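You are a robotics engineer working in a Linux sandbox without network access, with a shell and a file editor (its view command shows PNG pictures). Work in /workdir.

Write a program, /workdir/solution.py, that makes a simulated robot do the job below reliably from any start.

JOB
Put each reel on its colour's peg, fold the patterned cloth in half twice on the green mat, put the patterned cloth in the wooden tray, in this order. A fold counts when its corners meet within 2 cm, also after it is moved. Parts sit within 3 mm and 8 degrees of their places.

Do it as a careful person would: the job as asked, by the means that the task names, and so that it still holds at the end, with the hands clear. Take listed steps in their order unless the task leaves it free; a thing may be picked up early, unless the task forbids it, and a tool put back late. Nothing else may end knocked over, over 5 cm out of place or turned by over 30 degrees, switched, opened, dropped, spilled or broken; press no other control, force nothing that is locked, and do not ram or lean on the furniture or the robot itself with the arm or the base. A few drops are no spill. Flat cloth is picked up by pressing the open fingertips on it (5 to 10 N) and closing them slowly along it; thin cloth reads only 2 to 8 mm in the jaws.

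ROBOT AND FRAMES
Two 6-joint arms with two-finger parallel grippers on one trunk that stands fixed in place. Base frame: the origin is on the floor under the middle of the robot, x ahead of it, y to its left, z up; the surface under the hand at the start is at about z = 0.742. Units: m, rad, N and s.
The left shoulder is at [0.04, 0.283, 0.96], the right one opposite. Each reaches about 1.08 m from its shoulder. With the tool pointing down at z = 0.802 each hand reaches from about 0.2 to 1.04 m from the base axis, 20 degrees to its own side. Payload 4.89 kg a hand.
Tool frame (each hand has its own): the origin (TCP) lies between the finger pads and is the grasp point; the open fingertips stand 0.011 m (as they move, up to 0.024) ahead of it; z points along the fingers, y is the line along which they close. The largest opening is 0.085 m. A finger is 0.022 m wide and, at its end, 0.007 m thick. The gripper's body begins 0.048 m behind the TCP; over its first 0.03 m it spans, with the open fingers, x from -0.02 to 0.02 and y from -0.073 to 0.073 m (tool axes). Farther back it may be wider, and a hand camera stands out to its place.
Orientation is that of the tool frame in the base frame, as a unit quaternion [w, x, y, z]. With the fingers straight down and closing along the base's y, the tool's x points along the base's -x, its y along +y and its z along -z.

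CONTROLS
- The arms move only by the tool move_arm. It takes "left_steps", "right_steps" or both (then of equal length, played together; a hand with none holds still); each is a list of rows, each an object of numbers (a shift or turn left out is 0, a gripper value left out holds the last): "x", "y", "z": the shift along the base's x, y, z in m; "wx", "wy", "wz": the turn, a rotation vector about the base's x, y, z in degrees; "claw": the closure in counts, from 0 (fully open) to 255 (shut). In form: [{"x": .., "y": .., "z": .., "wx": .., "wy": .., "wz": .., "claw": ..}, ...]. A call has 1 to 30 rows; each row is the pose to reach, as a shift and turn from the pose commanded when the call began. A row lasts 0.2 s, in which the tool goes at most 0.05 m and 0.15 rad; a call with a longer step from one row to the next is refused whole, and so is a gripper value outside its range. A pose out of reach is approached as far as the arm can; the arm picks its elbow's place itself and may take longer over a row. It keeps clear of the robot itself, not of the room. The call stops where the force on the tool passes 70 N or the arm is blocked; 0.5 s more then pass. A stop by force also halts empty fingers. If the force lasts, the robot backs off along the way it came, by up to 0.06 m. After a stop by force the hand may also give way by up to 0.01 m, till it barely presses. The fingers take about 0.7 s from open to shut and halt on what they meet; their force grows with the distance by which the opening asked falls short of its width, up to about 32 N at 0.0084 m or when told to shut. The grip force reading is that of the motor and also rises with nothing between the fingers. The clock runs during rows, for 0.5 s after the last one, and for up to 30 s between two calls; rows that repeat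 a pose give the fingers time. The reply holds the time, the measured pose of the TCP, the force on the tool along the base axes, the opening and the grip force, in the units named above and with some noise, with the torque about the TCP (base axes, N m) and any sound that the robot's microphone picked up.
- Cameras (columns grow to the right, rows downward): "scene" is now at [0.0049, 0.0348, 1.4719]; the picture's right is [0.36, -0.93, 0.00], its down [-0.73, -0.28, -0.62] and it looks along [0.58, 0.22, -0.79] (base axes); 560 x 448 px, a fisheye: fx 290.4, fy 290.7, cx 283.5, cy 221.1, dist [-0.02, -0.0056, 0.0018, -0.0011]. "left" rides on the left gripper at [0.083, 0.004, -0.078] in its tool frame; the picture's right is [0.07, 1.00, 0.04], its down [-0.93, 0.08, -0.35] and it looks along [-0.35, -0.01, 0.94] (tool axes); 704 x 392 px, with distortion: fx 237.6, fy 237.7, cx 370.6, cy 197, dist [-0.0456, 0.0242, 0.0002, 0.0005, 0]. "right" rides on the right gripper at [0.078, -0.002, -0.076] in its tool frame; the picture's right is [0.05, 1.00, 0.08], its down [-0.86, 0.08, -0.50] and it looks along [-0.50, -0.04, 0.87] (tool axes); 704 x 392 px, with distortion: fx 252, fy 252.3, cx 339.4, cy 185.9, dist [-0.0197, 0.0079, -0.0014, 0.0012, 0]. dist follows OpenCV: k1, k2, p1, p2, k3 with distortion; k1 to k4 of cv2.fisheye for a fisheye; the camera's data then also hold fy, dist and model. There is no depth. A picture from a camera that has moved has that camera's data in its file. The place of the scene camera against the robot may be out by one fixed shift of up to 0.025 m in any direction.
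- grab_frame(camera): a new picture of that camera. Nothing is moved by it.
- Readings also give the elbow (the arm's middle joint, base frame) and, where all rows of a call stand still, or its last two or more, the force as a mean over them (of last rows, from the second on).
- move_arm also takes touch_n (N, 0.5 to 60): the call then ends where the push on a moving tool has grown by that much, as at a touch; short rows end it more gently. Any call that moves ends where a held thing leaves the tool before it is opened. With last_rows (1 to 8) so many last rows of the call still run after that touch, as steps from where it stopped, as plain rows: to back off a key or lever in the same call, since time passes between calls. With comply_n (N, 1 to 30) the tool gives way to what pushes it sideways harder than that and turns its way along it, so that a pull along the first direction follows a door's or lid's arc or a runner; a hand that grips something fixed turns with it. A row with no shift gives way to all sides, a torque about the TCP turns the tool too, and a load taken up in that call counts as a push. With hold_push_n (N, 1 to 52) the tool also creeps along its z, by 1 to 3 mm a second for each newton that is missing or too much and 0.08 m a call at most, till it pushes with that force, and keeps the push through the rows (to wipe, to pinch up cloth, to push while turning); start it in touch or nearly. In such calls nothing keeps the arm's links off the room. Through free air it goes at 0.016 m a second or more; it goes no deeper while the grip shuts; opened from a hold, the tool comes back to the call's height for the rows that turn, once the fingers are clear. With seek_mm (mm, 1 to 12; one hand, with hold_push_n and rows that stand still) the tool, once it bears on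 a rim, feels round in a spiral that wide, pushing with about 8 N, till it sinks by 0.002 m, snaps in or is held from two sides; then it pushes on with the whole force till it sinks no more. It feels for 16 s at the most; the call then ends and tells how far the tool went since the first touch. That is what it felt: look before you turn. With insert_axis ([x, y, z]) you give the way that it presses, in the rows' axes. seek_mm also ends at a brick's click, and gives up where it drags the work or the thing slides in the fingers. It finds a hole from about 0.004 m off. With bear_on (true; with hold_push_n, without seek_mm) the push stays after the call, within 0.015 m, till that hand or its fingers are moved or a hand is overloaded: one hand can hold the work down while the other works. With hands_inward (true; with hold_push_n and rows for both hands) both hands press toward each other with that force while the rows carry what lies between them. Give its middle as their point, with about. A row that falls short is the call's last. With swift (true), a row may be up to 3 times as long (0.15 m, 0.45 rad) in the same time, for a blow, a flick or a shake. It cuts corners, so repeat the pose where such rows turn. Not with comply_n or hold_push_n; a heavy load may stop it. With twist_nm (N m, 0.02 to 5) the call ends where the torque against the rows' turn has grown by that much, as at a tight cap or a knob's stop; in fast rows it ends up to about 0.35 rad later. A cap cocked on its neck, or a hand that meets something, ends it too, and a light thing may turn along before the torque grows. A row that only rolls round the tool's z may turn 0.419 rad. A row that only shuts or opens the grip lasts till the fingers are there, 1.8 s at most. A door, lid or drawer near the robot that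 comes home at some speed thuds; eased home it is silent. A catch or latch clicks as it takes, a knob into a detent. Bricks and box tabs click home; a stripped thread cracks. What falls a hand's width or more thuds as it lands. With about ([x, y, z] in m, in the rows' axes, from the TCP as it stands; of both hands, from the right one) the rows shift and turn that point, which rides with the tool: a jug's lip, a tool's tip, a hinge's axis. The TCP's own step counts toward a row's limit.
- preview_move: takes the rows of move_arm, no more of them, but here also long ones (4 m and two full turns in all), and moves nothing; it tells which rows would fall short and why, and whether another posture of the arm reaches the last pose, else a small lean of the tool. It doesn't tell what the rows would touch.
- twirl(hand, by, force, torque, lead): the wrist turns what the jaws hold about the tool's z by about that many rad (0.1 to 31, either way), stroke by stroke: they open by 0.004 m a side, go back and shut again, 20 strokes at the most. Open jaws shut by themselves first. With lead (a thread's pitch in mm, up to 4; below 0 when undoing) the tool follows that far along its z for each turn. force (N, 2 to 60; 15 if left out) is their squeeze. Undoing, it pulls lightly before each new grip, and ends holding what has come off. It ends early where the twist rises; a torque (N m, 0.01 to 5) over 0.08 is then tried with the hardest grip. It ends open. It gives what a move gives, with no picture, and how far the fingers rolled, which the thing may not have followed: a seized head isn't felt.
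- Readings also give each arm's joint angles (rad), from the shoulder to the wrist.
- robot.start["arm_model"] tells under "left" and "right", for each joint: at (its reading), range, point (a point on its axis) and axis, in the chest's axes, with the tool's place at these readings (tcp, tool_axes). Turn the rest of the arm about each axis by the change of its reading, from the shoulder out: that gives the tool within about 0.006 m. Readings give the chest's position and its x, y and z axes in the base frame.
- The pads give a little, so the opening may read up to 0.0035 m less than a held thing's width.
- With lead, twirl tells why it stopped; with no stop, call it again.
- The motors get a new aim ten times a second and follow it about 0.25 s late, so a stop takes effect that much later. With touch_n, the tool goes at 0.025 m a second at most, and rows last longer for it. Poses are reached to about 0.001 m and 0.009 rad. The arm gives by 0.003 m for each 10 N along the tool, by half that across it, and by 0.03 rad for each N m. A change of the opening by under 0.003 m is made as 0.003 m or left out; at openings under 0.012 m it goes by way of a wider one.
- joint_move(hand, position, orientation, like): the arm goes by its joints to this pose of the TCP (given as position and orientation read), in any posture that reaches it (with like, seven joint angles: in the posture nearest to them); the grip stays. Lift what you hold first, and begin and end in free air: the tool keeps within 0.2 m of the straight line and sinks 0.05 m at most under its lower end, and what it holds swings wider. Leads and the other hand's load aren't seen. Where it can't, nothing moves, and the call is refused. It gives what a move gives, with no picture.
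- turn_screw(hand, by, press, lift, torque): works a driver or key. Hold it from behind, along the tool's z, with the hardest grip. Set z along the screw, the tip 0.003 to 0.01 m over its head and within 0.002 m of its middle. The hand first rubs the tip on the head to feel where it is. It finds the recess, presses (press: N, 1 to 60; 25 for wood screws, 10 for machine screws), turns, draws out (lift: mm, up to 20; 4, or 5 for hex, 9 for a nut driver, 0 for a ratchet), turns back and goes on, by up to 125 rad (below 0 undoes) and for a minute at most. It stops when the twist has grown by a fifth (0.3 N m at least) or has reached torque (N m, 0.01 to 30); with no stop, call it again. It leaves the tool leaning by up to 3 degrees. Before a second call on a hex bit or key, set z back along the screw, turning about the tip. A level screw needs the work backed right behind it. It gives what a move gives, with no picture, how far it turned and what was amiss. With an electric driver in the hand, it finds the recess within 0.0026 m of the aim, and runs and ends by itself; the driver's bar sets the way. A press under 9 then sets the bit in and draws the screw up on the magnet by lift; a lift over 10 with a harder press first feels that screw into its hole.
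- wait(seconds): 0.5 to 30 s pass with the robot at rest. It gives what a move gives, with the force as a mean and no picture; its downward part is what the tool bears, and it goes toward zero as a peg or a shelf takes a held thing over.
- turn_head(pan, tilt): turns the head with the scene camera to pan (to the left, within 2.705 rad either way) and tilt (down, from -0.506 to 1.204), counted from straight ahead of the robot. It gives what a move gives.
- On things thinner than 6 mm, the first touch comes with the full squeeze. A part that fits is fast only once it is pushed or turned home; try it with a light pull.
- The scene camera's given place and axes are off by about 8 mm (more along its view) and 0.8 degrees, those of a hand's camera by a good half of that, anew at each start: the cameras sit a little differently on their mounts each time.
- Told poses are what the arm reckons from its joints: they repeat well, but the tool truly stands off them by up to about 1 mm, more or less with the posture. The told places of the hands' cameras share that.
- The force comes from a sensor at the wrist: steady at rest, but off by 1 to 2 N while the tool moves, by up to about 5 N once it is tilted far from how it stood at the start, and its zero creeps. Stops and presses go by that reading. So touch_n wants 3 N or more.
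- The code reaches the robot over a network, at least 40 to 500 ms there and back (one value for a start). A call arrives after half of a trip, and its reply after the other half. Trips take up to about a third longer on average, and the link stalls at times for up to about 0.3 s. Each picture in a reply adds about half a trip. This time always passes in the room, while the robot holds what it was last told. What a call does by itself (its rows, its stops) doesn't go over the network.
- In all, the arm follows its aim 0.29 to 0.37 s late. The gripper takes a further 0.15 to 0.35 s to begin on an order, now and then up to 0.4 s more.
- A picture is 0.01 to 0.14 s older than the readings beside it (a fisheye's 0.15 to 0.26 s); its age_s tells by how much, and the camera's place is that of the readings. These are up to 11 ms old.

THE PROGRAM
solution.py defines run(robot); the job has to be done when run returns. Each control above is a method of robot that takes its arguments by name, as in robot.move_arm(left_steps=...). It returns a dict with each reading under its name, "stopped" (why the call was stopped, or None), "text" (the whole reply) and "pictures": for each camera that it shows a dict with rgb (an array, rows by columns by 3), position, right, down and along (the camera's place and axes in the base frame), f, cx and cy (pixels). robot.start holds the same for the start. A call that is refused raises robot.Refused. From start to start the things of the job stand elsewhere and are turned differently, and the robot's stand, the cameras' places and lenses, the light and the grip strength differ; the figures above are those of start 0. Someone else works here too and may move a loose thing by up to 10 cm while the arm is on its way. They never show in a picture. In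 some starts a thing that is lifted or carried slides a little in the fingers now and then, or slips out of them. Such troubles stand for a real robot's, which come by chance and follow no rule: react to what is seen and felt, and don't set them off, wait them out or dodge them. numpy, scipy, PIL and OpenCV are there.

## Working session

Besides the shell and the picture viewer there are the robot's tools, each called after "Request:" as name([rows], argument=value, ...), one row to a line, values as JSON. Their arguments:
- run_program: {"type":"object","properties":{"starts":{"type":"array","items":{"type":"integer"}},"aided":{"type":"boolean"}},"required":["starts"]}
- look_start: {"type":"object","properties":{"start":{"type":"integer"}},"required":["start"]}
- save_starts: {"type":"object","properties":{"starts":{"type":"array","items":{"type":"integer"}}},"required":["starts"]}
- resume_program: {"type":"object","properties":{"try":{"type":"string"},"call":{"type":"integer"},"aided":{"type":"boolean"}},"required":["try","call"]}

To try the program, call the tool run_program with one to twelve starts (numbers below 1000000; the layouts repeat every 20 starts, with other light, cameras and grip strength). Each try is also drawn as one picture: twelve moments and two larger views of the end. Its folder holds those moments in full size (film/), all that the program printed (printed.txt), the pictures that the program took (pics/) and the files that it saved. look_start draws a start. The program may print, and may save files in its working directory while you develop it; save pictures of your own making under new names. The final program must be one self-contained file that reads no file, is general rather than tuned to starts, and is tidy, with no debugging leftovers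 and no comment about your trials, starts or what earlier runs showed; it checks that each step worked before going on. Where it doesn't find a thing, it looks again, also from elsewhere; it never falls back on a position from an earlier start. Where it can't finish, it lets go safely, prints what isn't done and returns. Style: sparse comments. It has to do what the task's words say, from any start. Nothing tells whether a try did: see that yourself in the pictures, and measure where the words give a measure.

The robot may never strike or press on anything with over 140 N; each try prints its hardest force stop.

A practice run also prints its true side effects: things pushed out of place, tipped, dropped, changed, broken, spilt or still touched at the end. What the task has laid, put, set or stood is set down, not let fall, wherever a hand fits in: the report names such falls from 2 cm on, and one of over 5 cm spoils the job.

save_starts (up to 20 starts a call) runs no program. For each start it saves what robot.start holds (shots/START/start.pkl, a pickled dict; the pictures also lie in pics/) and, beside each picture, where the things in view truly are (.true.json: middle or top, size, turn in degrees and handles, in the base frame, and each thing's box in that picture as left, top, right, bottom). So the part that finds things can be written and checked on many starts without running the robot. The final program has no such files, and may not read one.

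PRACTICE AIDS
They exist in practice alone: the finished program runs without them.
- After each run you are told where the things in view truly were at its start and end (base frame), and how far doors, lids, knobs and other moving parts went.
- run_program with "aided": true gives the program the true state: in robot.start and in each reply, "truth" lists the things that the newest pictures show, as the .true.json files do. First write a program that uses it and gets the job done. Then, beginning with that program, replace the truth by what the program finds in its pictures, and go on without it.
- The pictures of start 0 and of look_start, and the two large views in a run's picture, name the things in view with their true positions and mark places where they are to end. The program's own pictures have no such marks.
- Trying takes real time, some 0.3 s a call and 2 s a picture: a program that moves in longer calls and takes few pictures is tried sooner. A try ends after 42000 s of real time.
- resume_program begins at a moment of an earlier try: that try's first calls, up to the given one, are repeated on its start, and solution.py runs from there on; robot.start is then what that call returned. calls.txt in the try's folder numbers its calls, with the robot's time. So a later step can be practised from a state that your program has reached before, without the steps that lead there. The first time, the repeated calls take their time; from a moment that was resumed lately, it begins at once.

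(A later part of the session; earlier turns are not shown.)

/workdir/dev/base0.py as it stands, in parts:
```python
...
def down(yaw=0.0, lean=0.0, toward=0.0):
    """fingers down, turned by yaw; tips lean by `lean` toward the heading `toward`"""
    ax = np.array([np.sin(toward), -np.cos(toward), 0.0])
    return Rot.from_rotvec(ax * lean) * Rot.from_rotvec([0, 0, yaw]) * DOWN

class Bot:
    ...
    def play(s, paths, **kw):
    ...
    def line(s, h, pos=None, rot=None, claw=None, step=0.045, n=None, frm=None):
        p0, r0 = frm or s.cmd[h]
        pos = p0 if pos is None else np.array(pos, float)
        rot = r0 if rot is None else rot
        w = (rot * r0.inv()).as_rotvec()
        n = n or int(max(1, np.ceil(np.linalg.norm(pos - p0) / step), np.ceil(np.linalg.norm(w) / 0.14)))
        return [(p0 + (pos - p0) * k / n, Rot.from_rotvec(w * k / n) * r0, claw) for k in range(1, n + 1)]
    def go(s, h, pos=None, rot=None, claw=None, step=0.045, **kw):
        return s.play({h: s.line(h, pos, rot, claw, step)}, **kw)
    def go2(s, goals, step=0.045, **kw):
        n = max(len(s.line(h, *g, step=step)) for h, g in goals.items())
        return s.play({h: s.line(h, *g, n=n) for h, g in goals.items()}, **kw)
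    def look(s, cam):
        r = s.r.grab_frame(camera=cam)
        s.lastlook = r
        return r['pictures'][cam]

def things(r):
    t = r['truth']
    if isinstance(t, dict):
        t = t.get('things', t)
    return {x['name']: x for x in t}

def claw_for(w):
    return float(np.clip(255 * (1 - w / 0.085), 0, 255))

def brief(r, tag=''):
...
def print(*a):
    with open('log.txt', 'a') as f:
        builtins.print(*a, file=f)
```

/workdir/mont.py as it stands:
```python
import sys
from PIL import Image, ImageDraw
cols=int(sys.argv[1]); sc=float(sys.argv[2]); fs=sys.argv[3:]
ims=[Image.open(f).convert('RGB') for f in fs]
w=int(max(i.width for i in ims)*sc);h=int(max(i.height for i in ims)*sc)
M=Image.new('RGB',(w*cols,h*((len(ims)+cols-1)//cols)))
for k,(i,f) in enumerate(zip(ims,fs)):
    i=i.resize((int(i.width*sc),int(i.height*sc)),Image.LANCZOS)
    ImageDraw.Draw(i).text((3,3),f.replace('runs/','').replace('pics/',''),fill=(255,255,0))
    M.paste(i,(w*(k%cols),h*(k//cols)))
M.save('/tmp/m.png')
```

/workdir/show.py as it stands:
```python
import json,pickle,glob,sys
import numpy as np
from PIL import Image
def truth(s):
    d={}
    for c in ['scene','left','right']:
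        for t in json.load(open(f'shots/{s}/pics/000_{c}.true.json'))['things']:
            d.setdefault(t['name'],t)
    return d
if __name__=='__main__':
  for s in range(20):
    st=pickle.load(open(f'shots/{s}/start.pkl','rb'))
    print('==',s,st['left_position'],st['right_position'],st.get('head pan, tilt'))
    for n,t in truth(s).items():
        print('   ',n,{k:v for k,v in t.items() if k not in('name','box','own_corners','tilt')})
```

```bash
cd /workdir; for s in 0 1 4 11 13 12 8 15; do echo == $s; sed -n '1,3p;6,7p' runs/006_start$s/log.txt | sed 's/F \[[^]]*\]//g'; done
```

```text
== 0
pinch t 15.7 l [0.5316, 0.338, 0.7692]  op 0.0021 r [0.5581, 0.0203, 0.7691]  op 0.0021 
     cloth [[0.843, 0.025, 0.744], [0.814, 0.382, 0.744], [0.53, 0.354, 0.745], [0.557, 0.017, 0.744]] 0.87 0.772
7.2 7.7
up t 19.6 l [0.5817, 0.342, 0.8661]  op 0.0021 r [0.6085, 0.0239, 0.8658]  op 0.0021 
     cloth [[0.843, 0.025, 0.744], [0.812, 0.382, 0.744], [0.58, 0.358, 0.842], [0.605, 0.02, 0.836]] 0.71 0.868
== 1
pinch t 13.6 l [0.4553, 0.3776, 0.7629]  op 0.0015 r [0.5182, 0.0791, 0.7629]  op 0.0 
     cloth [[0.818, 0.111, 0.738], [0.749, 0.462, 0.738], [0.449, 0.4, 0.738], [0.519, 0.06, 0.738]] 0.91 0.753
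92.0 34.8
up t 16.1 l [0.4991, 0.3866, 0.842]  op 0.0015 r [0.5628, 0.0867, 0.8411]  op 0.0 
     cloth [[0.804, 0.104, 0.738], [0.768, 0.462, 0.738], [0.492, 0.409, 0.814], [0.49, 0.08, 0.738]] 0.87 0.829
== 4
pinch t 10.0 l [0.5274, 0.3326, 0.7627]  op 0.0021 r [0.5565, 0.0265, 0.7625]  op 0.0021 
     cloth [[0.877, 0.03, 0.738], [0.844, 0.388, 0.738], [0.525, 0.356, 0.739], [0.556, 0.004, 0.738]] 0.94 0.752
3.6 0.1
up t 12.9 l [0.5724, 0.3371, 0.842]  op 0.0021 r [0.6017, 0.0295, 0.8409]  op 0.0 
     cloth [[0.867, 0.026, 0.738], [0.86, 0.385, 0.738], [0.57, 0.36, 0.818], [0.534, 0.025, 0.739]] 0.88 0.828
== 11
pinch t 23.6 l [0.5261, 0.1802, 0.7669]  op 0.0016 r [0.5129, -0.1265, 0.7669]  op 0.0016 
     cloth [[0.794, -0.166, 0.742], [0.812, 0.193, 0.742], [0.514, 0.206, 0.743], [0.5, -0.15, 0.742]] 0.85 0.761
53.6 53.9
up t 26.7 l [0.5759, 0.1784, 0.8631]  op 0.0016 r [0.5623, -0.129, 0.8635]  op 0.0016 
     cloth [[0.793, -0.165, 0.742], [0.812, 0.194, 0.742], [0.571, 0.201, 0.837], [0.546, -0.15, 0.837]] 0.69 0.857
== 13
pinch t 13.7 l [0.56, 0.2114, 0.7663]  op 0.0017 r [0.5733, -0.0628, 0.7665]  op 0.0 
     cloth [[0.881, -0.087, 0.742], [0.861, 0.272, 0.742], [0.559, 0.211, 0.743], [0.573, -0.064, 0.742]] 0.91 0.756
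21.7 8.9
up t 17.1 l [0.6059, 0.2134, 0.8474]  op 0.0017 r [0.6193, -0.06, 0.8477]  op 0.0 
     cloth [[0.868, -0.092, 0.742], [0.887, 0.267, 0.742], [0.605, 0.213, 0.824], [0.552, -0.044, 0.742]] 0.86 0.837
== 12
pinch t 13.4 l [0.5739, 0.273, 0.7676]  op 0.0 r [0.556, -0.0014, 0.7665]  op 0.0 
     cloth [[0.86, -0.063, 0.743], [0.883, 0.295, 0.743], [0.569, 0.277, 0.743], [0.545, -0.01, 0.743]] 0.94 0.756
20.9 21.3
up t 16.9 l [0.6239, 0.269, 0.8644]  op 0.0 r [0.6056, -0.0049, 0.8632]  op 0.0 
     cloth [[0.86, -0.064, 0.743], [0.884, 0.295, 0.743], [0.565, 0.276, 0.743], [0.537, -0.011, 0.743]] 0.94 0.753
== 8
pinch t 11.7 l [0.5396, 0.239, 0.77]  op 0.0085 r [0.5462, -0.0684, 0.7697]  op 0.0054 
     cloth [[0.863, -0.09, 0.746], [0.859, 0.269, 0.746], [0.537, 0.261, 0.746], [0.544, -0.091, 0.746]] 0.93 0.759
4.0 2.7
up t 14.6 l [0.5865, 0.2402, 0.8499]  op 0.0 r [0.5937, -0.0674, 0.8493]  op 0.0 
     cloth [[0.867, -0.09, 0.746], [0.863, 0.269, 0.746], [0.533, 0.26, 0.746], [0.538, -0.09, 0.746]] 0.96 0.761
== 15
pinch t 12.6 l [0.5806, 0.1801, 0.7727]  op 0.0016 r [0.5853, -0.0797, 0.7723]  op 0.002 
     cloth [[0.9, -0.126, 0.748], [0.895, 0.233, 0.748], [0.554, 0.21, 0.748], [0.558, -0.105, 0.748]] 0.93 0.763
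12.5 8.4
up t 16.2 l [0.6317, 0.181, 0.8692]  op 0.0016 r [0.6355, -0.0793, 0.8676]  op 0.002 
     cloth [[0.899, -0.131, 0.748], [0.9, 0.227, 0.748], [0.609, 0.217, 0.844], [0.617, -0.116, 0.833]] 0.79 0.86
```

Request:
save_starts(starts=[31,51,71,91,111,131,151])

```text
shots/31: start.pkl, pics/000_scene.true.json, pics/000_right.true.json, pics/000_left.true.json
shots/51: start.pkl, pics/000_scene.true.json, pics/000_right.true.json, pics/000_left.true.json
shots/71: start.pkl, pics/000_scene.true.json, pics/000_right.true.json, pics/000_left.true.json
shots/91: start.pkl, pics/000_scene.true.json, pics/000_right.true.json, pics/000_left.true.json
shots/111: start.pkl, pics/000_scene.true.json, pics/000_right.true.json, pics/000_left.true.json
shots/131: start.pkl, pics/000_scene.true.json, pics/000_right.true.json, pics/000_left.true.json
shots/151: start.pkl, pics/000_scene.true.json, pics/000_right.true.json, pics/000_left.true.json
```

```bash
cd /workdir; python3 - <<'E' >> dev/base0.py
import pickle
S=[11,31,51,71,91,111,131,151]
def key(st): 
    p=st['pictures']; return [float(p[c][k]) for c in ('scene','left') for k in ('f','cx')]
print("\nVAR =",[key(pickle.load(open(f'shots/{s}/start.pkl','rb'))) for s in S])
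print('''
def variant(robot):
    p = {c: robot.start.get('pictures', {}).get(c) or robot.grab_frame(camera=c)['pictures'][c] for c in ('scene', 'left')}
    return int(np.argmin(np.linalg.norm(np.array(VAR) - [p[c][k] for c in ('scene', 'left') for k in ('f', 'cx')], axis=1)))
''')
E
grep VAR dev/base0.py | head -1; python3 -c "
from show import truth
for s in [11,31,51,71]:
    t=truth(s); print(t['patterned cloth']['own_corners'],t['order tray'],t['red thread reel']['centre'],t['red thread reel']['size'],list(t))
"
cat > dev/e6.py <<'E'

def run(robot):
    b = Bot(robot)
    T = things(robot.start)
    mode, w, d, side, tilt, hrel = [
      ('arc', 0.065, 0.055, 0.03, 0, 0.008),
      ('arc', 0.065, 0.055, 0.035, 30, 0.02),
      ('arc', 0.055, 0.045, 0.04, 0, 0.035),
      ('S', 0.065, 0.055, 0.045, 0, 0.006),
      ('S', 0.055, 0.045, 0.05, 0, 0.03),
      ('S', 0.08, 0.07, 0.025, 0, 0.015),
      ][variant(robot)]
    C = np.array(T['patterned cloth']['own_corners'])
    N = dict(left=C[2], right=C[3]); F = dict(left=C[1], right=C[0])
    u = F['left'] - N['left']; u /= np.linalg.norm(u); v = np.cross([0, 0, 1], u)
    yaw = np.arctan2(u[1], u[0])
    Y = dict(left=yaw - np.pi / 2, right=yaw + np.pi / 2)
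    R = {h: down(Y[h]) for h in H}
    E = dict(left=N['left'] - v * side, right=N['right'] + v * side)
    G = {h: E[h] + u * (d - w / 2) for h in H}
    t0 = time.time()
    b.go2({h: (G[h] + Z * 0.14, R[h], claw_for(w)) for h in H})
    b.go2({h: (G[h] + Z * 0.035, R[h], claw_for(w)) for h in H})
    for h in H:
        b.go(h, G[h], touch_n=4)
    brief(b.play({h: [(*b.cmd[h], None)] * 2 + [(b.cmd[h][0] + u * (w - x) / 2, R[h], claw_for(x)) for x in list(np.linspace(w, 0, 13)[1:]) + [0] * 5] for h in H}, hold_push_n=7), 'pinch')
    L = 0.36; l = L - d
    def path(pts, tag):
        rows = {}
        for h in H:
            rows[h] = []; frm = b.cmd[h]
            for s, z, t, n in pts:
                rows[h] += b.line(h, E[h] + u * s + Z * z + down(Y[h], -np.radians(t), yaw).apply([0, 0, -0.024]), down(Y[h], -np.radians(t), yaw), n=n, frm=frm); frm = rows[h][-1][:2]
        brief(b.play(rows), tag)
    if mode == 'arc':
        r = L / 2 - d
        path([(L / 2 - r * np.cos(a), max(hrel, r * 0.9 * np.sin(a)), tilt * a / np.pi, 1) for a in np.linspace(0, np.pi, 24)[1:]], 'arc')
        b.look('right')
        brief(b.play({h: [(b.cmd[h][0] + u * x / 2, b.cmd[h][1], claw_for(x)) for x in np.linspace(0, 0.06, 7)[1:]] for h in H}), 'open')
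    else:
        path([(d + 0.02, 0.05, 0, 4), (0.12, 0.2, 0, 8), (0.10, l + 0.01, 0, 8)], 'lift')
        b.look('right')
        path([(0.06, l - 0.0, 0, 4), (0.12, l - 0.03, 0, 4), (0.29, l - 0.2, 0, 12)], 'lay')
        b.look('right')
        c = np.array(things(b.last)['patterned cloth']['own_corners'])
        x0 = np.mean((c[:2] - N['left']) @ u)
        path([(x0 + 0.1, 0.09, 0, 6), (x0 + 0.03, 0.05, 0, 5), (x0 + 0.01, hrel, 0, 4)], 'back')
        b.look('right')
        brief(b.play({h: [(b.cmd[h][0] - u * x / 2, b.cmd[h][1], claw_for(x)) for x in np.linspace(0, 0.06, 7)[1:]] for h in H}), 'open')
    b.look('right')
    brief(b.go2({h: (b.cmd[h][0] + Z * 0.1, R[h], None) for h in H}, step=0.02), 'up')
    b.look('right')
    print(time.time() - t0)
E
cat dev/base0.py dev/e6.py > solution.py
```

```text
VAR = [[281.2, 276.1, 248.5, 354.3], [286.6, 289.6, 301.2, 351.7], [291.1, 277.1, 266.1, 364.4], [283.7, 283.6, 255.4, 346.4], [300.2, 291.1, 235.2, 363.6], [273.6, 276.9, 295.2, 341.0], [280.7, 268.2, 279.9, 359.4], [285.2, 292.5, 264.6, 341.2]]
[[0.828, -0.165, 0.742], [0.845, 0.191, 0.742], [0.485, 0.209, 0.742], [0.469, -0.15, 0.742]] {'name': 'order tray', 'top': [0.7, -0.332, 0.745], 'size': [0.263, 0.263], 'yaw': -99.0} [0.517, -0.359, 0.761] [0.028, 0.028, 0.042] ['blue thread reel', 'yellow thread reel', 'red thread reel', 'patterned cloth', 'green mat', 'order tray', 'reel holder', 'wooden tray']
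[[0.828, -0.165, 0.742], [0.845, 0.191, 0.742], [0.485, 0.209, 0.742], [0.469, -0.15, 0.742]] {'name': 'order tray', 'top': [0.7, -0.332, 0.745], 'size': [0.263, 0.263], 'yaw': -99.0} [0.517, -0.359, 0.761] [0.028, 0.028, 0.042] ['blue thread reel', 'yellow thread reel', 'red thread reel', 'patterned cloth', 'green mat', 'order tray', 'reel holder', 'wooden tray']
[[0.828, -0.165, 0.742], [0.845, 0.191, 0.742], [0.485, 0.209, 0.742], [0.469, -0.15, 0.742]] {'name': 'order tray', 'top': [0.7, -0.332, 0.745], 'size': [0.263, 0.263], 'yaw': -99.0} [0.517, -0.359, 0.761] [0.028, 0.028, 0.042] ['blue thread reel', 'yellow thread reel', 'red thread reel', 'patterned cloth', 'green mat', 'order tray', 'reel holder', 'wooden tray']
[[0.828, -0.165, 0.742], [0.845, 0.191, 0.742], [0.485, 0.209, 0.742], [0.469, -0.15, 0.742]] {'name': 'order tray', 'top': [0.7, -0.332, 0.745], 'size': [0.263, 0.263], 'yaw': -99.0} [0.517, -0.359, 0.761] [0.028, 0.028, 0.042] ['blue thread reel', 'yellow thread reel', 'red thread reel', 'patterned cloth', 'green mat', 'order tray', 'wooden tray', 'reel holder']
```

Request:
run_program(starts=[11,31,51,71,91,111], aided=true)

```text
start 11: the program ran to its end; ended at 23 s after 11 calls; force stops 0; side effects: none; picture: runs/008_start11/film.png
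truly, at the start (base frame, m): blue thread reel middle [0.537, -0.279, 0.761], turned 87.0 degrees; yellow thread reel middle [0.49, -0.426, 0.761], turned 171.0 degrees; red thread reel middle [0.517, -0.359, 0.761], turned -63.0 degrees; patterned cloth middle [0.656, 0.022, 0.743], its own corners [[0.828, -0.165, 0.742], [0.845, 0.191, 0.742], [0.485, 0.209, 0.742], [0.469, -0.15, 0.742]], 100% lying open; green mat top [0.664, 0.051, 0.742], turned 85.0 degrees; order tray top [0.7, -0.332, 0.745], turned -99.0 degrees; reel holder middle [0.437, -0.323, 0.761], turned -95.0 degrees; wooden tray middle [0.7, -0.332, 0.756], turned -99.0 degrees
truly, at the end (base frame, m): blue thread reel middle [0.537, -0.279, 0.761], turned 87.0 degrees; yellow thread reel middle [0.49, -0.426, 0.761], turned 171.0 degrees; red thread reel middle [0.517, -0.359, 0.761], turned -63.0 degrees; patterned cloth middle [0.75, 0.018, 0.745], its own corners [[0.827, -0.166, 0.742], [0.847, 0.192, 0.742], [0.783, 0.185, 0.743], [0.759, -0.152, 0.743]], 48% lying open; green mat top [0.664, 0.051, 0.742], turned 85.0 degrees; order tray top [0.7, -0.332, 0.745], turned -99.0 degrees; wooden tray middle [0.7, -0.332, 0.756], turned -99.0 degrees; spray bottle middle [0.97, 0.375, 0.875], turned 170.0 degrees; glue bottle middle [1.014, -0.38, 0.827], turned 54.0 degrees; teal t-shirt middle [0.693, 0.515, 0.766], its own corners (two of the hem, then the upper outer ends) [[0.71, 0.505, 0.741], [0.681, 0.566, 0.741], [0.663, 0.604, 0.745], [0.752, 0.436, 0.741]], the middle of its top edge [0.702, 0.629, 0.741], 24% lying open; reel holder middle [0.437, -0.323, 0.761], turned -95.0 degrees

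start 31: the program ran to its end; ended at 25 s after 11 calls; force stops 0; side effects: none; picture: runs/008_start31/film.png
truly, at the start (base frame, m): blue thread reel middle [0.537, -0.279, 0.761], turned 87.0 degrees; yellow thread reel middle [0.49, -0.426, 0.761], turned 171.0 degrees; red thread reel middle [0.517, -0.359, 0.761], turned -63.0 degrees; patterned cloth middle [0.656, 0.022, 0.743], its own corners [[0.828, -0.165, 0.742], [0.845, 0.191, 0.742], [0.485, 0.209, 0.742], [0.469, -0.15, 0.742]], 100% lying open; green mat top [0.664, 0.051, 0.742], turned 85.0 degrees; order tray top [0.7, -0.332, 0.745], turned -99.0 degrees; reel holder middle [0.437, -0.323, 0.761], turned -95.0 degrees; wooden tray middle [0.7, -0.332, 0.756], turned -99.0 degrees
truly, at the end (base frame, m): blue thread reel middle [0.537, -0.279, 0.761], turned 87.0 degrees; yellow thread reel middle [0.49, -0.426, 0.761], turned 171.0 degrees; red thread reel middle [0.517, -0.359, 0.761], turned -63.0 degrees; patterned cloth middle [0.748, 0.018, 0.745], its own corners [[0.828, -0.165, 0.742], [0.844, 0.193, 0.742], [0.797, 0.179, 0.758], [0.778, -0.152, 0.762]], 51% lying open; green mat top [0.664, 0.051, 0.742], turned 85.0 degrees; order tray top [0.7, -0.332, 0.745], turned -99.0 degrees; wooden tray middle [0.7, -0.332, 0.756], turned -99.0 degrees; spray bottle middle [0.97, 0.375, 0.875], turned 170.0 degrees; glue bottle middle [1.014, -0.38, 0.827], turned 54.0 degrees; teal t-shirt middle [0.693, 0.515, 0.766], its own corners (two of the hem, then the upper outer ends) [[0.71, 0.505, 0.741], [0.681, 0.566, 0.741], [0.663, 0.604, 0.745], [0.752, 0.436, 0.741]], the middle of its top edge [0.702, 0.629, 0.741], 24% lying open; reel holder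 middle [0.437, -0.323, 0.761], turned -95.0 degrees

start 51: the program ran to its end; ended at 24 s after 11 calls; force stops 0; side effects: none; picture: runs/008_start51/film.png
truly, at the start (base frame, m): blue thread reel middle [0.537, -0.279, 0.761], turned 87.0 degrees; yellow thread reel middle [0.49, -0.426, 0.761], turned 171.0 degrees; red thread reel middle [0.517, -0.359, 0.761], turned -63.0 degrees; patterned cloth middle [0.656, 0.022, 0.743], its own corners [[0.828, -0.165, 0.742], [0.845, 0.191, 0.742], [0.485, 0.209, 0.742], [0.469, -0.15, 0.742]], 100% lying open; green mat top [0.664, 0.051, 0.742], turned 85.0 degrees; order tray top [0.7, -0.332, 0.745], turned -99.0 degrees; reel holder middle [0.437, -0.323, 0.761], turned -95.0 degrees; wooden tray middle [0.7, -0.332, 0.756], turned -99.0 degrees
truly, at the end (base frame, m): blue thread reel middle [0.537, -0.279, 0.761], turned 87.0 degrees; yellow thread reel middle [0.49, -0.426, 0.761], turned 171.0 degrees; red thread reel middle [0.517, -0.359, 0.761], turned -63.0 degrees; patterned cloth middle [0.753, 0.017, 0.744], its own corners [[0.824, -0.165, 0.742], [0.839, 0.194, 0.742], [0.817, 0.185, 0.768], [0.79, -0.159, 0.755]], 48% lying open; green mat top [0.664, 0.051, 0.742], turned 85.0 degrees; order tray top [0.7, -0.332, 0.745], turned -99.0 degrees; spray bottle middle [0.97, 0.375, 0.875], turned 170.0 degrees; wooden tray middle [0.7, -0.332, 0.756], turned -99.0 degrees; glue bottle middle [1.014, -0.38, 0.827], turned 54.0 degrees; teal t-shirt middle [0.693, 0.515, 0.766], its own corners (two of the hem, then the upper outer ends) [[0.71, 0.505, 0.741], [0.681, 0.566, 0.741], [0.663, 0.604, 0.745], [0.752, 0.436, 0.741]], the middle of its top edge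 [0.702, 0.629, 0.741], 24% lying open

start 71: the program ran to its end; ended at 29 s after 15 calls; force stops 0; side effects: none; picture: runs/008_start71/film.png
truly, at the start (base frame, m): blue thread reel middle [0.537, -0.279, 0.761], turned 87.0 degrees; yellow thread reel middle [0.49, -0.426, 0.761], turned 171.0 degrees; red thread reel middle [0.517, -0.359, 0.761], turned -63.0 degrees; patterned cloth middle [0.656, 0.022, 0.743], its own corners [[0.828, -0.165, 0.742], [0.845, 0.191, 0.742], [0.485, 0.209, 0.742], [0.469, -0.15, 0.742]], 100% lying open; green mat top [0.664, 0.051, 0.742], turned 85.0 degrees; order tray top [0.7, -0.332, 0.745], turned -99.0 degrees; wooden tray middle [0.7, -0.332, 0.756], turned -99.0 degrees; reel holder middle [0.437, -0.323, 0.761], turned -95.0 degrees
truly, at the end (base frame, m): blue thread reel middle [0.537, -0.279, 0.761], turned 87.0 degrees; yellow thread reel middle [0.49, -0.426, 0.761], turned 171.0 degrees; red thread reel middle [0.517, -0.359, 0.761], turned -63.0 degrees; patterned cloth middle [0.626, 0.023, 0.745], its own corners [[0.603, -0.16, 0.742], [0.588, 0.199, 0.742], [0.581, 0.186, 0.744], [0.587, -0.137, 0.743]], 46% lying open; green mat top [0.664, 0.051, 0.742], turned 85.0 degrees; order tray top [0.7, -0.332, 0.745], turned -99.0 degrees; wooden tray middle [0.7, -0.332, 0.756], turned -99.0 degrees; reel holder middle [0.437, -0.323, 0.761], turned -95.0 degrees; teal t-shirt middle [0.693, 0.515, 0.766], its own corners (two of the hem, then the upper outer ends) [[0.71, 0.505, 0.741], [0.681, 0.566, 0.741], [0.663, 0.604, 0.745], [0.752, 0.436, 0.741]], the middle of its top edge [0.702, 0.629, 0.741], 24% lying open; spray bottle middle [0.97, 0.375, 0.875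], turned 170.0 degrees

start 91: the program ran to its end; ended at 34 s after 15 calls; force stops 0; side effects: none; picture: runs/008_start91/film.png
truly, at the start (base frame, m): blue thread reel middle [0.537, -0.279, 0.761], turned 87.0 degrees; yellow thread reel middle [0.49, -0.426, 0.761], turned 171.0 degrees; red thread reel middle [0.517, -0.359, 0.761], turned -63.0 degrees; patterned cloth middle [0.656, 0.022, 0.743], its own corners [[0.828, -0.165, 0.742], [0.845, 0.191, 0.742], [0.485, 0.209, 0.742], [0.469, -0.15, 0.742]], 100% lying open; green mat top [0.664, 0.051, 0.742], turned 85.0 degrees; order tray top [0.7, -0.332, 0.745], turned -99.0 degrees; reel holder middle [0.437, -0.323, 0.761], turned -95.0 degrees; wooden tray middle [0.7, -0.332, 0.756], turned -99.0 degrees
truly, at the end (base frame, m): blue thread reel middle [0.537, -0.279, 0.761], turned 87.0 degrees; yellow thread reel middle [0.49, -0.426, 0.761], turned 171.0 degrees; red thread reel middle [0.517, -0.359, 0.761], turned -63.0 degrees; patterned cloth middle [0.605, 0.14, 0.756], its own corners [[0.63, -0.008, 0.749], [0.573, 0.27, 0.743], [0.597, 0.18, 0.746], [0.552, 0.251, 0.764]], 31% lying open; green mat top [0.664, 0.051, 0.742], turned 85.0 degrees; order tray top [0.7, -0.332, 0.745], turned -99.0 degrees; wooden tray middle [0.7, -0.332, 0.756], turned -99.0 degrees; reel holder middle [0.437, -0.323, 0.761], turned -95.0 degrees; teal t-shirt middle [0.693, 0.515, 0.766], its own corners (two of the hem, then the upper outer ends) [[0.71, 0.505, 0.741], [0.681, 0.566, 0.741], [0.663, 0.604, 0.745], [0.752, 0.436, 0.741]], the middle of its top edge [0.702, 0.629, 0.741], 24% lying open; spray bottle middle [0.97, 0.375, 0.875], turned 170.0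 degrees

start 111: the program ran to its end; ended at 30 s after 15 calls; force stops 0; side effects: none; picture: runs/008_start111/film.png
truly, at the start (base frame, m): blue thread reel middle [0.537, -0.279, 0.761], turned 87.0 degrees; yellow thread reel middle [0.49, -0.426, 0.761], turned 171.0 degrees; red thread reel middle [0.517, -0.359, 0.761], turned -63.0 degrees; patterned cloth middle [0.656, 0.022, 0.743], its own corners [[0.828, -0.165, 0.742], [0.845, 0.191, 0.742], [0.485, 0.209, 0.742], [0.469, -0.15, 0.742]], 100% lying open; green mat top [0.664, 0.051, 0.742], turned 85.0 degrees; order tray top [0.7, -0.332, 0.745], turned -99.0 degrees; reel holder middle [0.437, -0.323, 0.761], turned -95.0 degrees; wooden tray middle [0.7, -0.332, 0.756], turned -99.0 degrees
truly, at the end (base frame, m): blue thread reel middle [0.537, -0.279, 0.761], turned 87.0 degrees; yellow thread reel middle [0.49, -0.426, 0.761], turned 171.0 degrees; red thread reel middle [0.517, -0.359, 0.761], turned -63.0 degrees; patterned cloth middle [0.619, 0.022, 0.745], its own corners [[0.578, -0.155, 0.742], [0.593, 0.204, 0.742], [0.595, 0.198, 0.743], [0.579, -0.147, 0.743]], 43% lying open; green mat top [0.664, 0.051, 0.742], turned 85.0 degrees; order tray top [0.7, -0.332, 0.745], turned -99.0 degrees; reel holder middle [0.437, -0.323, 0.761], turned -95.0 degrees; wooden tray middle [0.7, -0.332, 0.756], turned -99.0 degrees; teal t-shirt middle [0.693, 0.515, 0.766], its own corners (two of the hem, then the upper outer ends) [[0.71, 0.505, 0.741], [0.681, 0.566, 0.741], [0.663, 0.604, 0.745], [0.752, 0.436, 0.741]], the middle of its top edge [0.702, 0.629, 0.741], 24% lying open; spray bottle middle [0.97, 0.375, 0.875], turned 170.0 degrees
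```

```bash
cd /workdir; cat > logs.sh <<'E'
n=$(ls runs | tail -1 | cut -d_ -f1)
for d in $(ls -dv runs/${n}_*); do echo == $d; sed 's/F \[[^]]*\]//g; s/\b0\.\([0-9]\{3\}\)[0-9]\?\([],]\)/\1\2/g; s/, / /g' $d/log.txt | ${1:-cat}; done
E
bash logs.sh
```

```text
== runs/008_start11
pinch t 13.9 l [538 175 766]  op 0.0019 r [526 -122 766]  op 0.0016 
     cloth [[828 -167 742] [846 191 742] [537 197 745] [513 -141 742]] 0.89 0.766
arc t 19.2 l [787 164 771]  op 0.0019 r [775 -135 771]  op 0.0016 
     cloth [[828 -167 742] [843 193 742] [786 186 749] [765 -157 743]] 0.48 0.768
open t 21.2 l [817 162 770]  op 0.0604 r [804 -137 771]  op 0.0604 
     cloth [[827 -166 742] [847 192 742] [783 185 743] [762 -153 745]] 0.48 0.77
up t 23.1 l [818 162 871]  op 0.0604 r [804 -137 870]  op 0.0604 
     cloth [[827 -166 742] [847 192 742] [783 185 743] [759 -152 743]] 0.48 0.77
79.54070782661438
== runs/008_start31
pinch t 13.4 l [538 170 766]  op 0.0016 r [525 -118 767]  op 0.0012 
     cloth [[828 -166 742] [844 193 742] [527 189 744] [509 -0.14 742]] 0.9 0.769
arc t 19.6 l [800 159 779]  op 0.0016 r [787 -130 779]  op 0.0012 
     cloth [[828 -165 742] [844 193 742] [781 178 767] [759 -156 759]] 0.5 0.779
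open t 21.7 l [808 158 779]  op 0.0304 r [801 -131 779]  op 0.0304 
    | left hand out of reach approached as far as the arm can: row 3 (row 3: joint 3 at its end (1 is at the shoulder); short by 0.006 m and 0.0 rad)
     cloth [[828 -165 742] [844 193 742] [797 179 758] [778 -152 762]] 0.51 0.762
up t 24.5 l [808 158 878]  op 0.0304 r [802 -131 879]  op 0.0304 
     cloth [[828 -165 742] [844 193 742] [797 179 758] [778 -152 762]] 0.51 0.762
86.655024766922
== runs/008_start51
pinch t 13.2 l [528 166 767]  op 0.0016 r [516 -112 767]  op 0.002 
     cloth [[828 -166 742] [845 192 742] [512 0.2 742] [501 -138 742]] 0.93 0.758
arc t 18.7 l [797 152 798]  op 0.0016 r [785 -126 798]  op 0.002 
     cloth [[824 -165 742] [839 194 742] [784 188 767] [777 -158 763]] 0.48 0.789
open t 21.3 l [827 151 797]  op 0.0604 r [815 -127 798]  op 0.0604 
     cloth [[824 -165 742] [839 194 742] [817 185 768] [0.79 -159 755]] 0.48 0.768
up t 23.7 l [826 151 898]  op 0.0604 r [815 -127 898]  op 0.0604 
     cloth [[824 -165 742] [839 194 742] [817 185 768] [0.79 -159 755]] 0.48 0.768
75.64237213134766
== runs/008_start71
pinch t 12.4 l [537 161 767]  op 0.0015 r [525 -107 766]  op 0.0015 
     cloth [[828 -167 742] [845 192 742] [515 0.19 742] [504 -134 743]] 0.91 0.763
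lift t 17.1 l [583 158 1.0784]  op 0.0015 r [571 -110 1.0776]  op 0.0015 
     cloth [[579 -0.16 748] [586 197 743] [561 188 1.052] [556 -144 1.048]] 0.07 1.072
lay t 21.9 l [772 149 867]  op 0.0015 r [760 -120 868]  op 0.0015 
     cloth [[596 -0.16 742] [618 198 742] [0.75 179 842] [747 -154 839]] 0.6 0.863
back t 25.6 l [624 156 769]  op 0.0015 r [612 -112 768]  op 0.0015 
     cloth [[596 -0.16 742] [618 198 742] [603 187 744] [596 -145 743]] 0.45 0.764
open t 27.6 l [593 158 769]  op 0.06 r [582 -110 768]  op 0.0604 
     cloth [[603 -0.16 742] [588 199 742] [581 186 744] [587 -137 743]] 0.46 0.76
up t 29.4 l [594 158 869]  op 0.06 r [582 -110 868]  op 0.0604 
     cloth [[603 -0.16 742] [588 199 742] [581 186 744] [587 -137 743]] 0.46 0.76
110.07754349708557
== runs/008_start91
pinch t 13.3 l [527 155 766]  op 0.002 r [516 -102 767]  op 0.0 
     cloth [[821 -171 742] [845 187 742] [509 195 746] [486 -116 742]] 0.93 0.759
lift t 18.2 l [582 154 1.0889]  op 0.0015 r [571 -106 1.0883]  op 0.0 
     cloth [[634 -017 742] [565 226 749] [584 201 1.069] [447 214 862]] 0.26 1.081
lay t 23.7 l [771 144 878]  op 0.0015 r [761 -115 878]  op 0.0 
     cloth [[648 -011 0.75] [605 268 743] [782 0.19 857] [0.6 253 757]] 0.35 0.87
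back t 28.2 l [637 151 793]  op 0.0015 r [627 -108 793]  op 0.0 
     cloth [[648 -012 746] [605 268 743] [639 199 772] [599 251 759]] 0.3 0.811
open t 30.9 l [608 152 793]  op 0.0605 r [597 -106 793]  op 0.0607 
     cloth [[0.63 -008 749] [574 0.27 743] [598 0.18 747] [553 251 767]] 0.32 0.812
up t 33.4 l [607 153 893]  op 0.0605 r [596 -107 893]  op 0.0607 
     cloth [[0.63 -008 749] [573 0.27 743] [597 0.18 746] [552 251 764]] 0.31 0.812
114.9202721118927
== runs/008_start111
pinch t 12.7 l [553 0.18 767]  op 0.0016 r [539 -127 766]  op 0.0016 
     cloth [[828 -168 742] [846 191 742] [556 202 743] [537 -144 742]] 0.85 0.77
lift t 17.5 l [582 179 1.0639]  op 0.0016 r [570 -130 1.0636]  op 0.0016 
     cloth [[575 -151 745] [587 205 748] [585 201 1.041] [566 -147 1.037]] 0.06 1.065
lay t 22.3 l [773 169 853]  op 0.0016 r [760 -140 852]  op 0.0016 
     cloth [[578 -155 742] [593 205 742] [775 192 0.83] [756 -157 827]] 0.63 0.854
back t 26.1 l [602 178 778]  op 0.0016 r [589 -131 778]  op 0.0016 
     cloth [[578 -155 742] [593 205 742] [605 0.2 755] [586 -148 752]] 0.43 0.779
open t 28.1 l [572 179 778]  op 0.06 r [560 -129 778]  op 0.0605 
     cloth [[578 -155 742] [593 204 742] [595 198 743] [579 -147 743]] 0.43 0.771
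up t 29.9 l [572 179 878]  op 0.06 r [560 -130 878]  op 0.0605 
     cloth [[578 -155 742] [593 204 742] [595 198 743] [579 -147 743]] 0.43 0.771
108.81392741203308
```

```bash
cd /workdir; python3 mont.py 2 1 $(for s in 11 51 71 111; do ls runs/008_start$s/pics/*right.png | tail -2; done)
```

```text
(no output)
```

View /tmp/m.png

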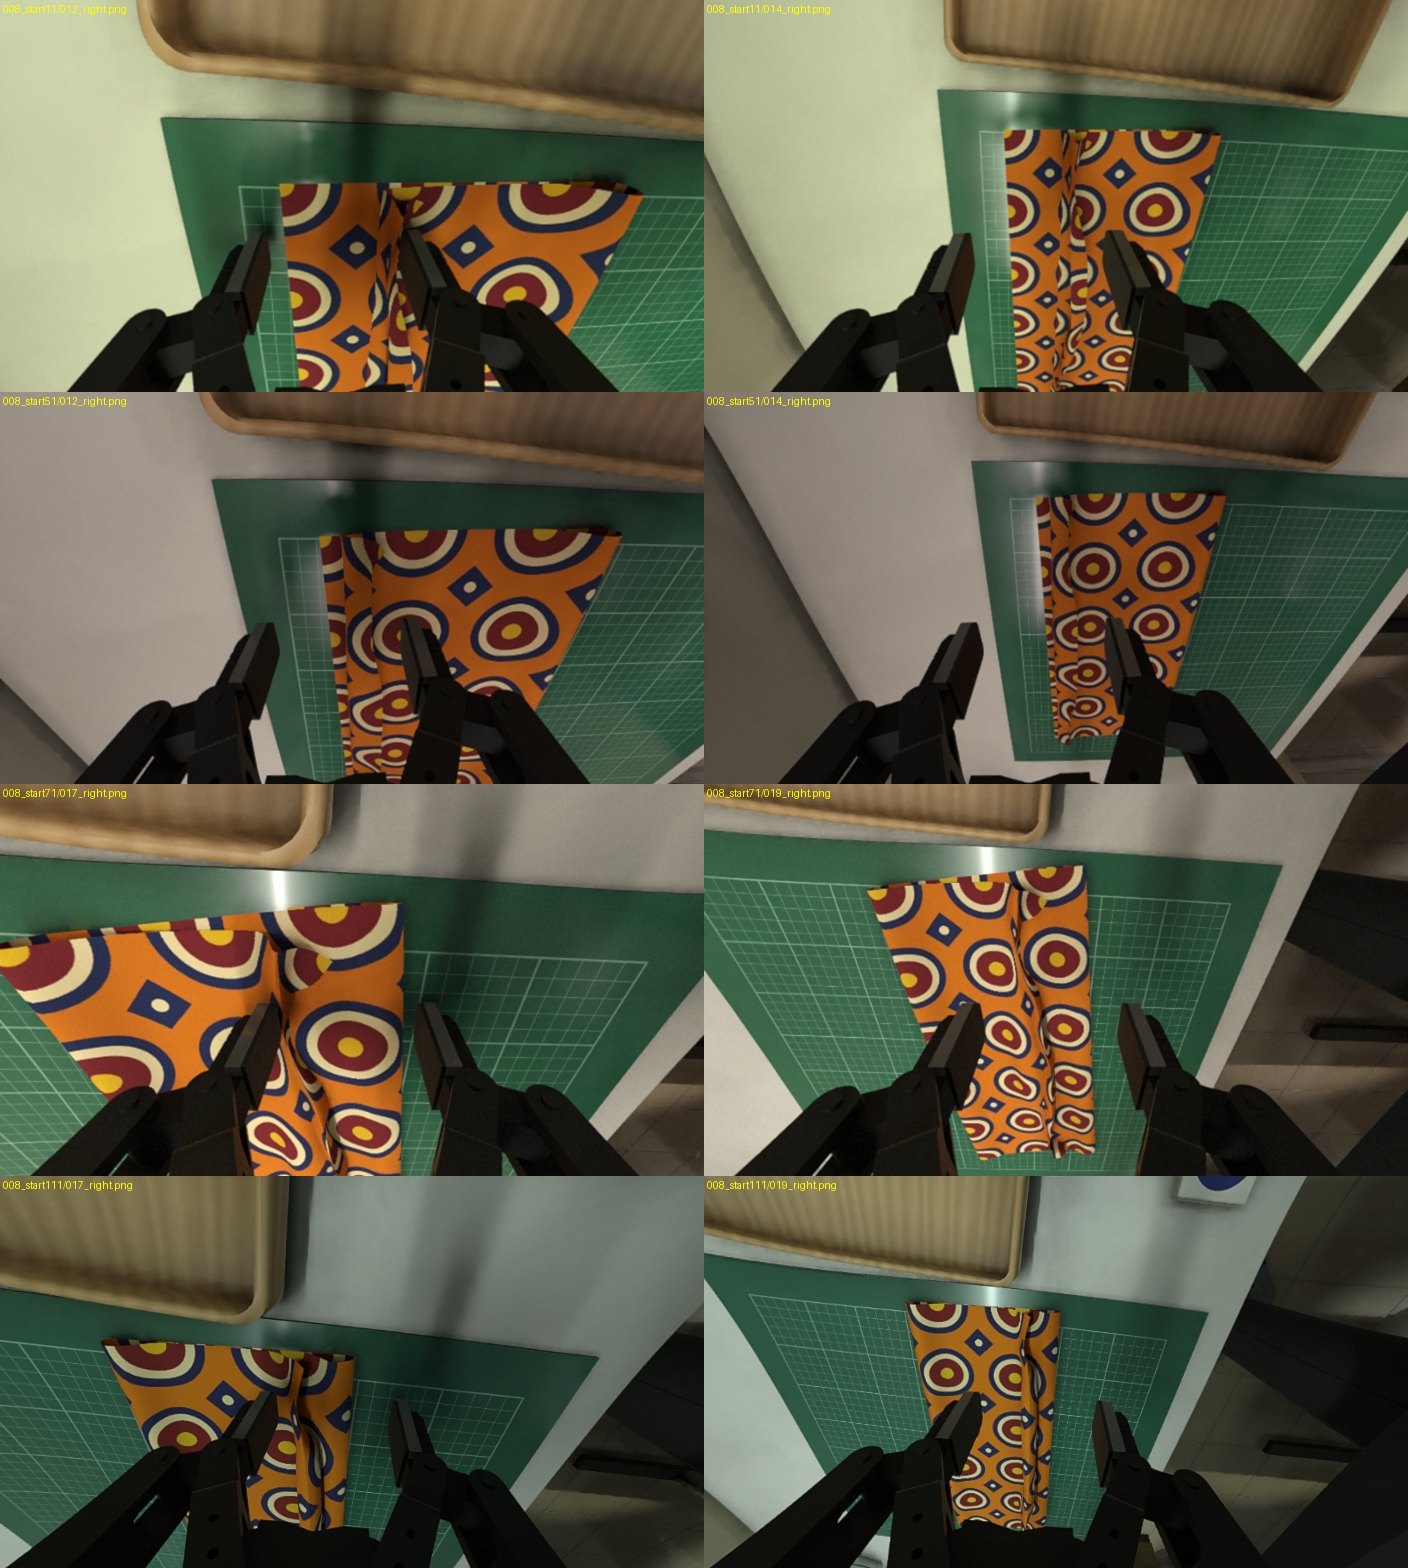

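```bash
cd /workdir; cat >> dev/base0.py <<'E'

def tip_len(w):
    return float(np.interp(w, [0, 0.0307, 0.0453, 0.0653, 0.085], [0.0245, 0.0243, 0.0227, 0.0186, 0.011]))
E
cat > dev/e7.py <<'E'

def run(robot):
    b = Bot(robot)
    T = things(robot.start)
    mode, d, side, tilt, hrel = [
      ('sweep', 0.055, 0.03, 0, 0.035),
      ('sweep', 0.055, 0.04, 35, 0.035),
      ('sweep', 0.065, 0.03, 0, 0.05),
      ('drag', 0.06, 0.035, 0, 0.006),
      ('sweep', 0.065, 0.04, 35, 0.05),
      ('sweep', 0.06, 0.045, 35, 0.02),
      ][variant(robot)]
    w = d + 0.01
    C = np.array(T['patterned cloth']['own_corners'])
    N = dict(left=C[2], right=C[3]); F = dict(left=C[1], right=C[0])
    u = F['left'] - N['left']; u /= np.linalg.norm(u); v = np.cross([0, 0, 1], u)
    yaw = np.arctan2(u[1], u[0])
    Y = dict(left=yaw - np.pi / 2, right=yaw + np.pi / 2)
    R = {h: down(Y[h]) for h in H}
    E = dict(left=N['left'] - v * side, right=N['right'] + v * side)
    G = {h: E[h] + u * (d - w / 2) for h in H}
    t0 = time.time()
    b.go2({h: (G[h] + Z * 0.14, R[h], claw_for(w)) for h in H})
    b.go2({h: (G[h] + Z * 0.035, R[h], claw_for(w)) for h in H})
    for h in H:
        b.go(h, G[h], touch_n=4)
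    brief(b.play({h: [(*b.cmd[h], None)] * 2 + [(b.cmd[h][0] + u * (w - x) / 2, R[h], claw_for(x)) for x in list(np.linspace(w, 0, 13)[1:]) + [0] * 5] for h in H}, hold_push_n=7), 'pinch')
    L = 0.36
    def path(pts, tag):
        """s, z: the pad edge of the trailing finger; t: lean of the tips forward"""
        rows = {}
        for h in H:
            rows[h] = []; frm = b.cmd[h]
            for s, z, t, n, op in pts:
                t = np.radians(t); r = down(Y[h], t, yaw); o = op or 0
                p = E[h] + u * s + Z * (z + 0.007 * max(0, np.sin(t))) + r.apply([0, 0, -tip_len(o)]) + (u * np.cos(t) + Z * np.sin(t)) * o / 2
                rows[h] += b.line(h, p, r, None if op is None else claw_for(op), n=n, frm=frm); frm = rows[h][-1][:2]
        brief(b.play(rows), tag)
    r = L / 2 - d
    path([(L / 2 - r * np.cos(a), max(hrel * (a > 1.5), r * 0.9 * np.sin(a)), 0, 1, None) for a in np.linspace(0, np.pi, 24)[1:]], 'arc')
    s = L - d
    if mode == 'sweep':
        path([(s, hrel, 0, 1, x) for x in np.linspace(0, 0.07, 6)[1:]], 'open')
        b.look('right')
        path([(s - 0.035, hrel + 0.01, tilt, 5, 0.07), (s - 0.035, 0.005, tilt, 4, 0.07)], 'back')
        path([(s + 0.02, 0.004, tilt, 8, 0.07)], 'sweep')
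        b.look('right')
        path([(s + d + 0.01, 0.003, tilt, 8, 0.07)], 'sweep')
    else:
        path([(s, hrel, 0, 1, x) for x in np.linspace(0, 0.07, 6)[1:]], 'open')
        b.look('right')
        path([(s + 0.025, 0.008, tilt, 8, 0.07)], 'sweep')
        b.look('right')
        path([(s + d + 0.01, 0.003, tilt, 8, 0.07)], 'sweep')
    brief(b.go2({h: (E[h] + u * 0.3 + Z * 0.12, R[h], None) for h in H}, step=0.02), 'up')
    b.look('right')
    print(time.time() - t0)
E
cat dev/base0.py dev/e7.py > solution.py
```

```text
(no output)
```

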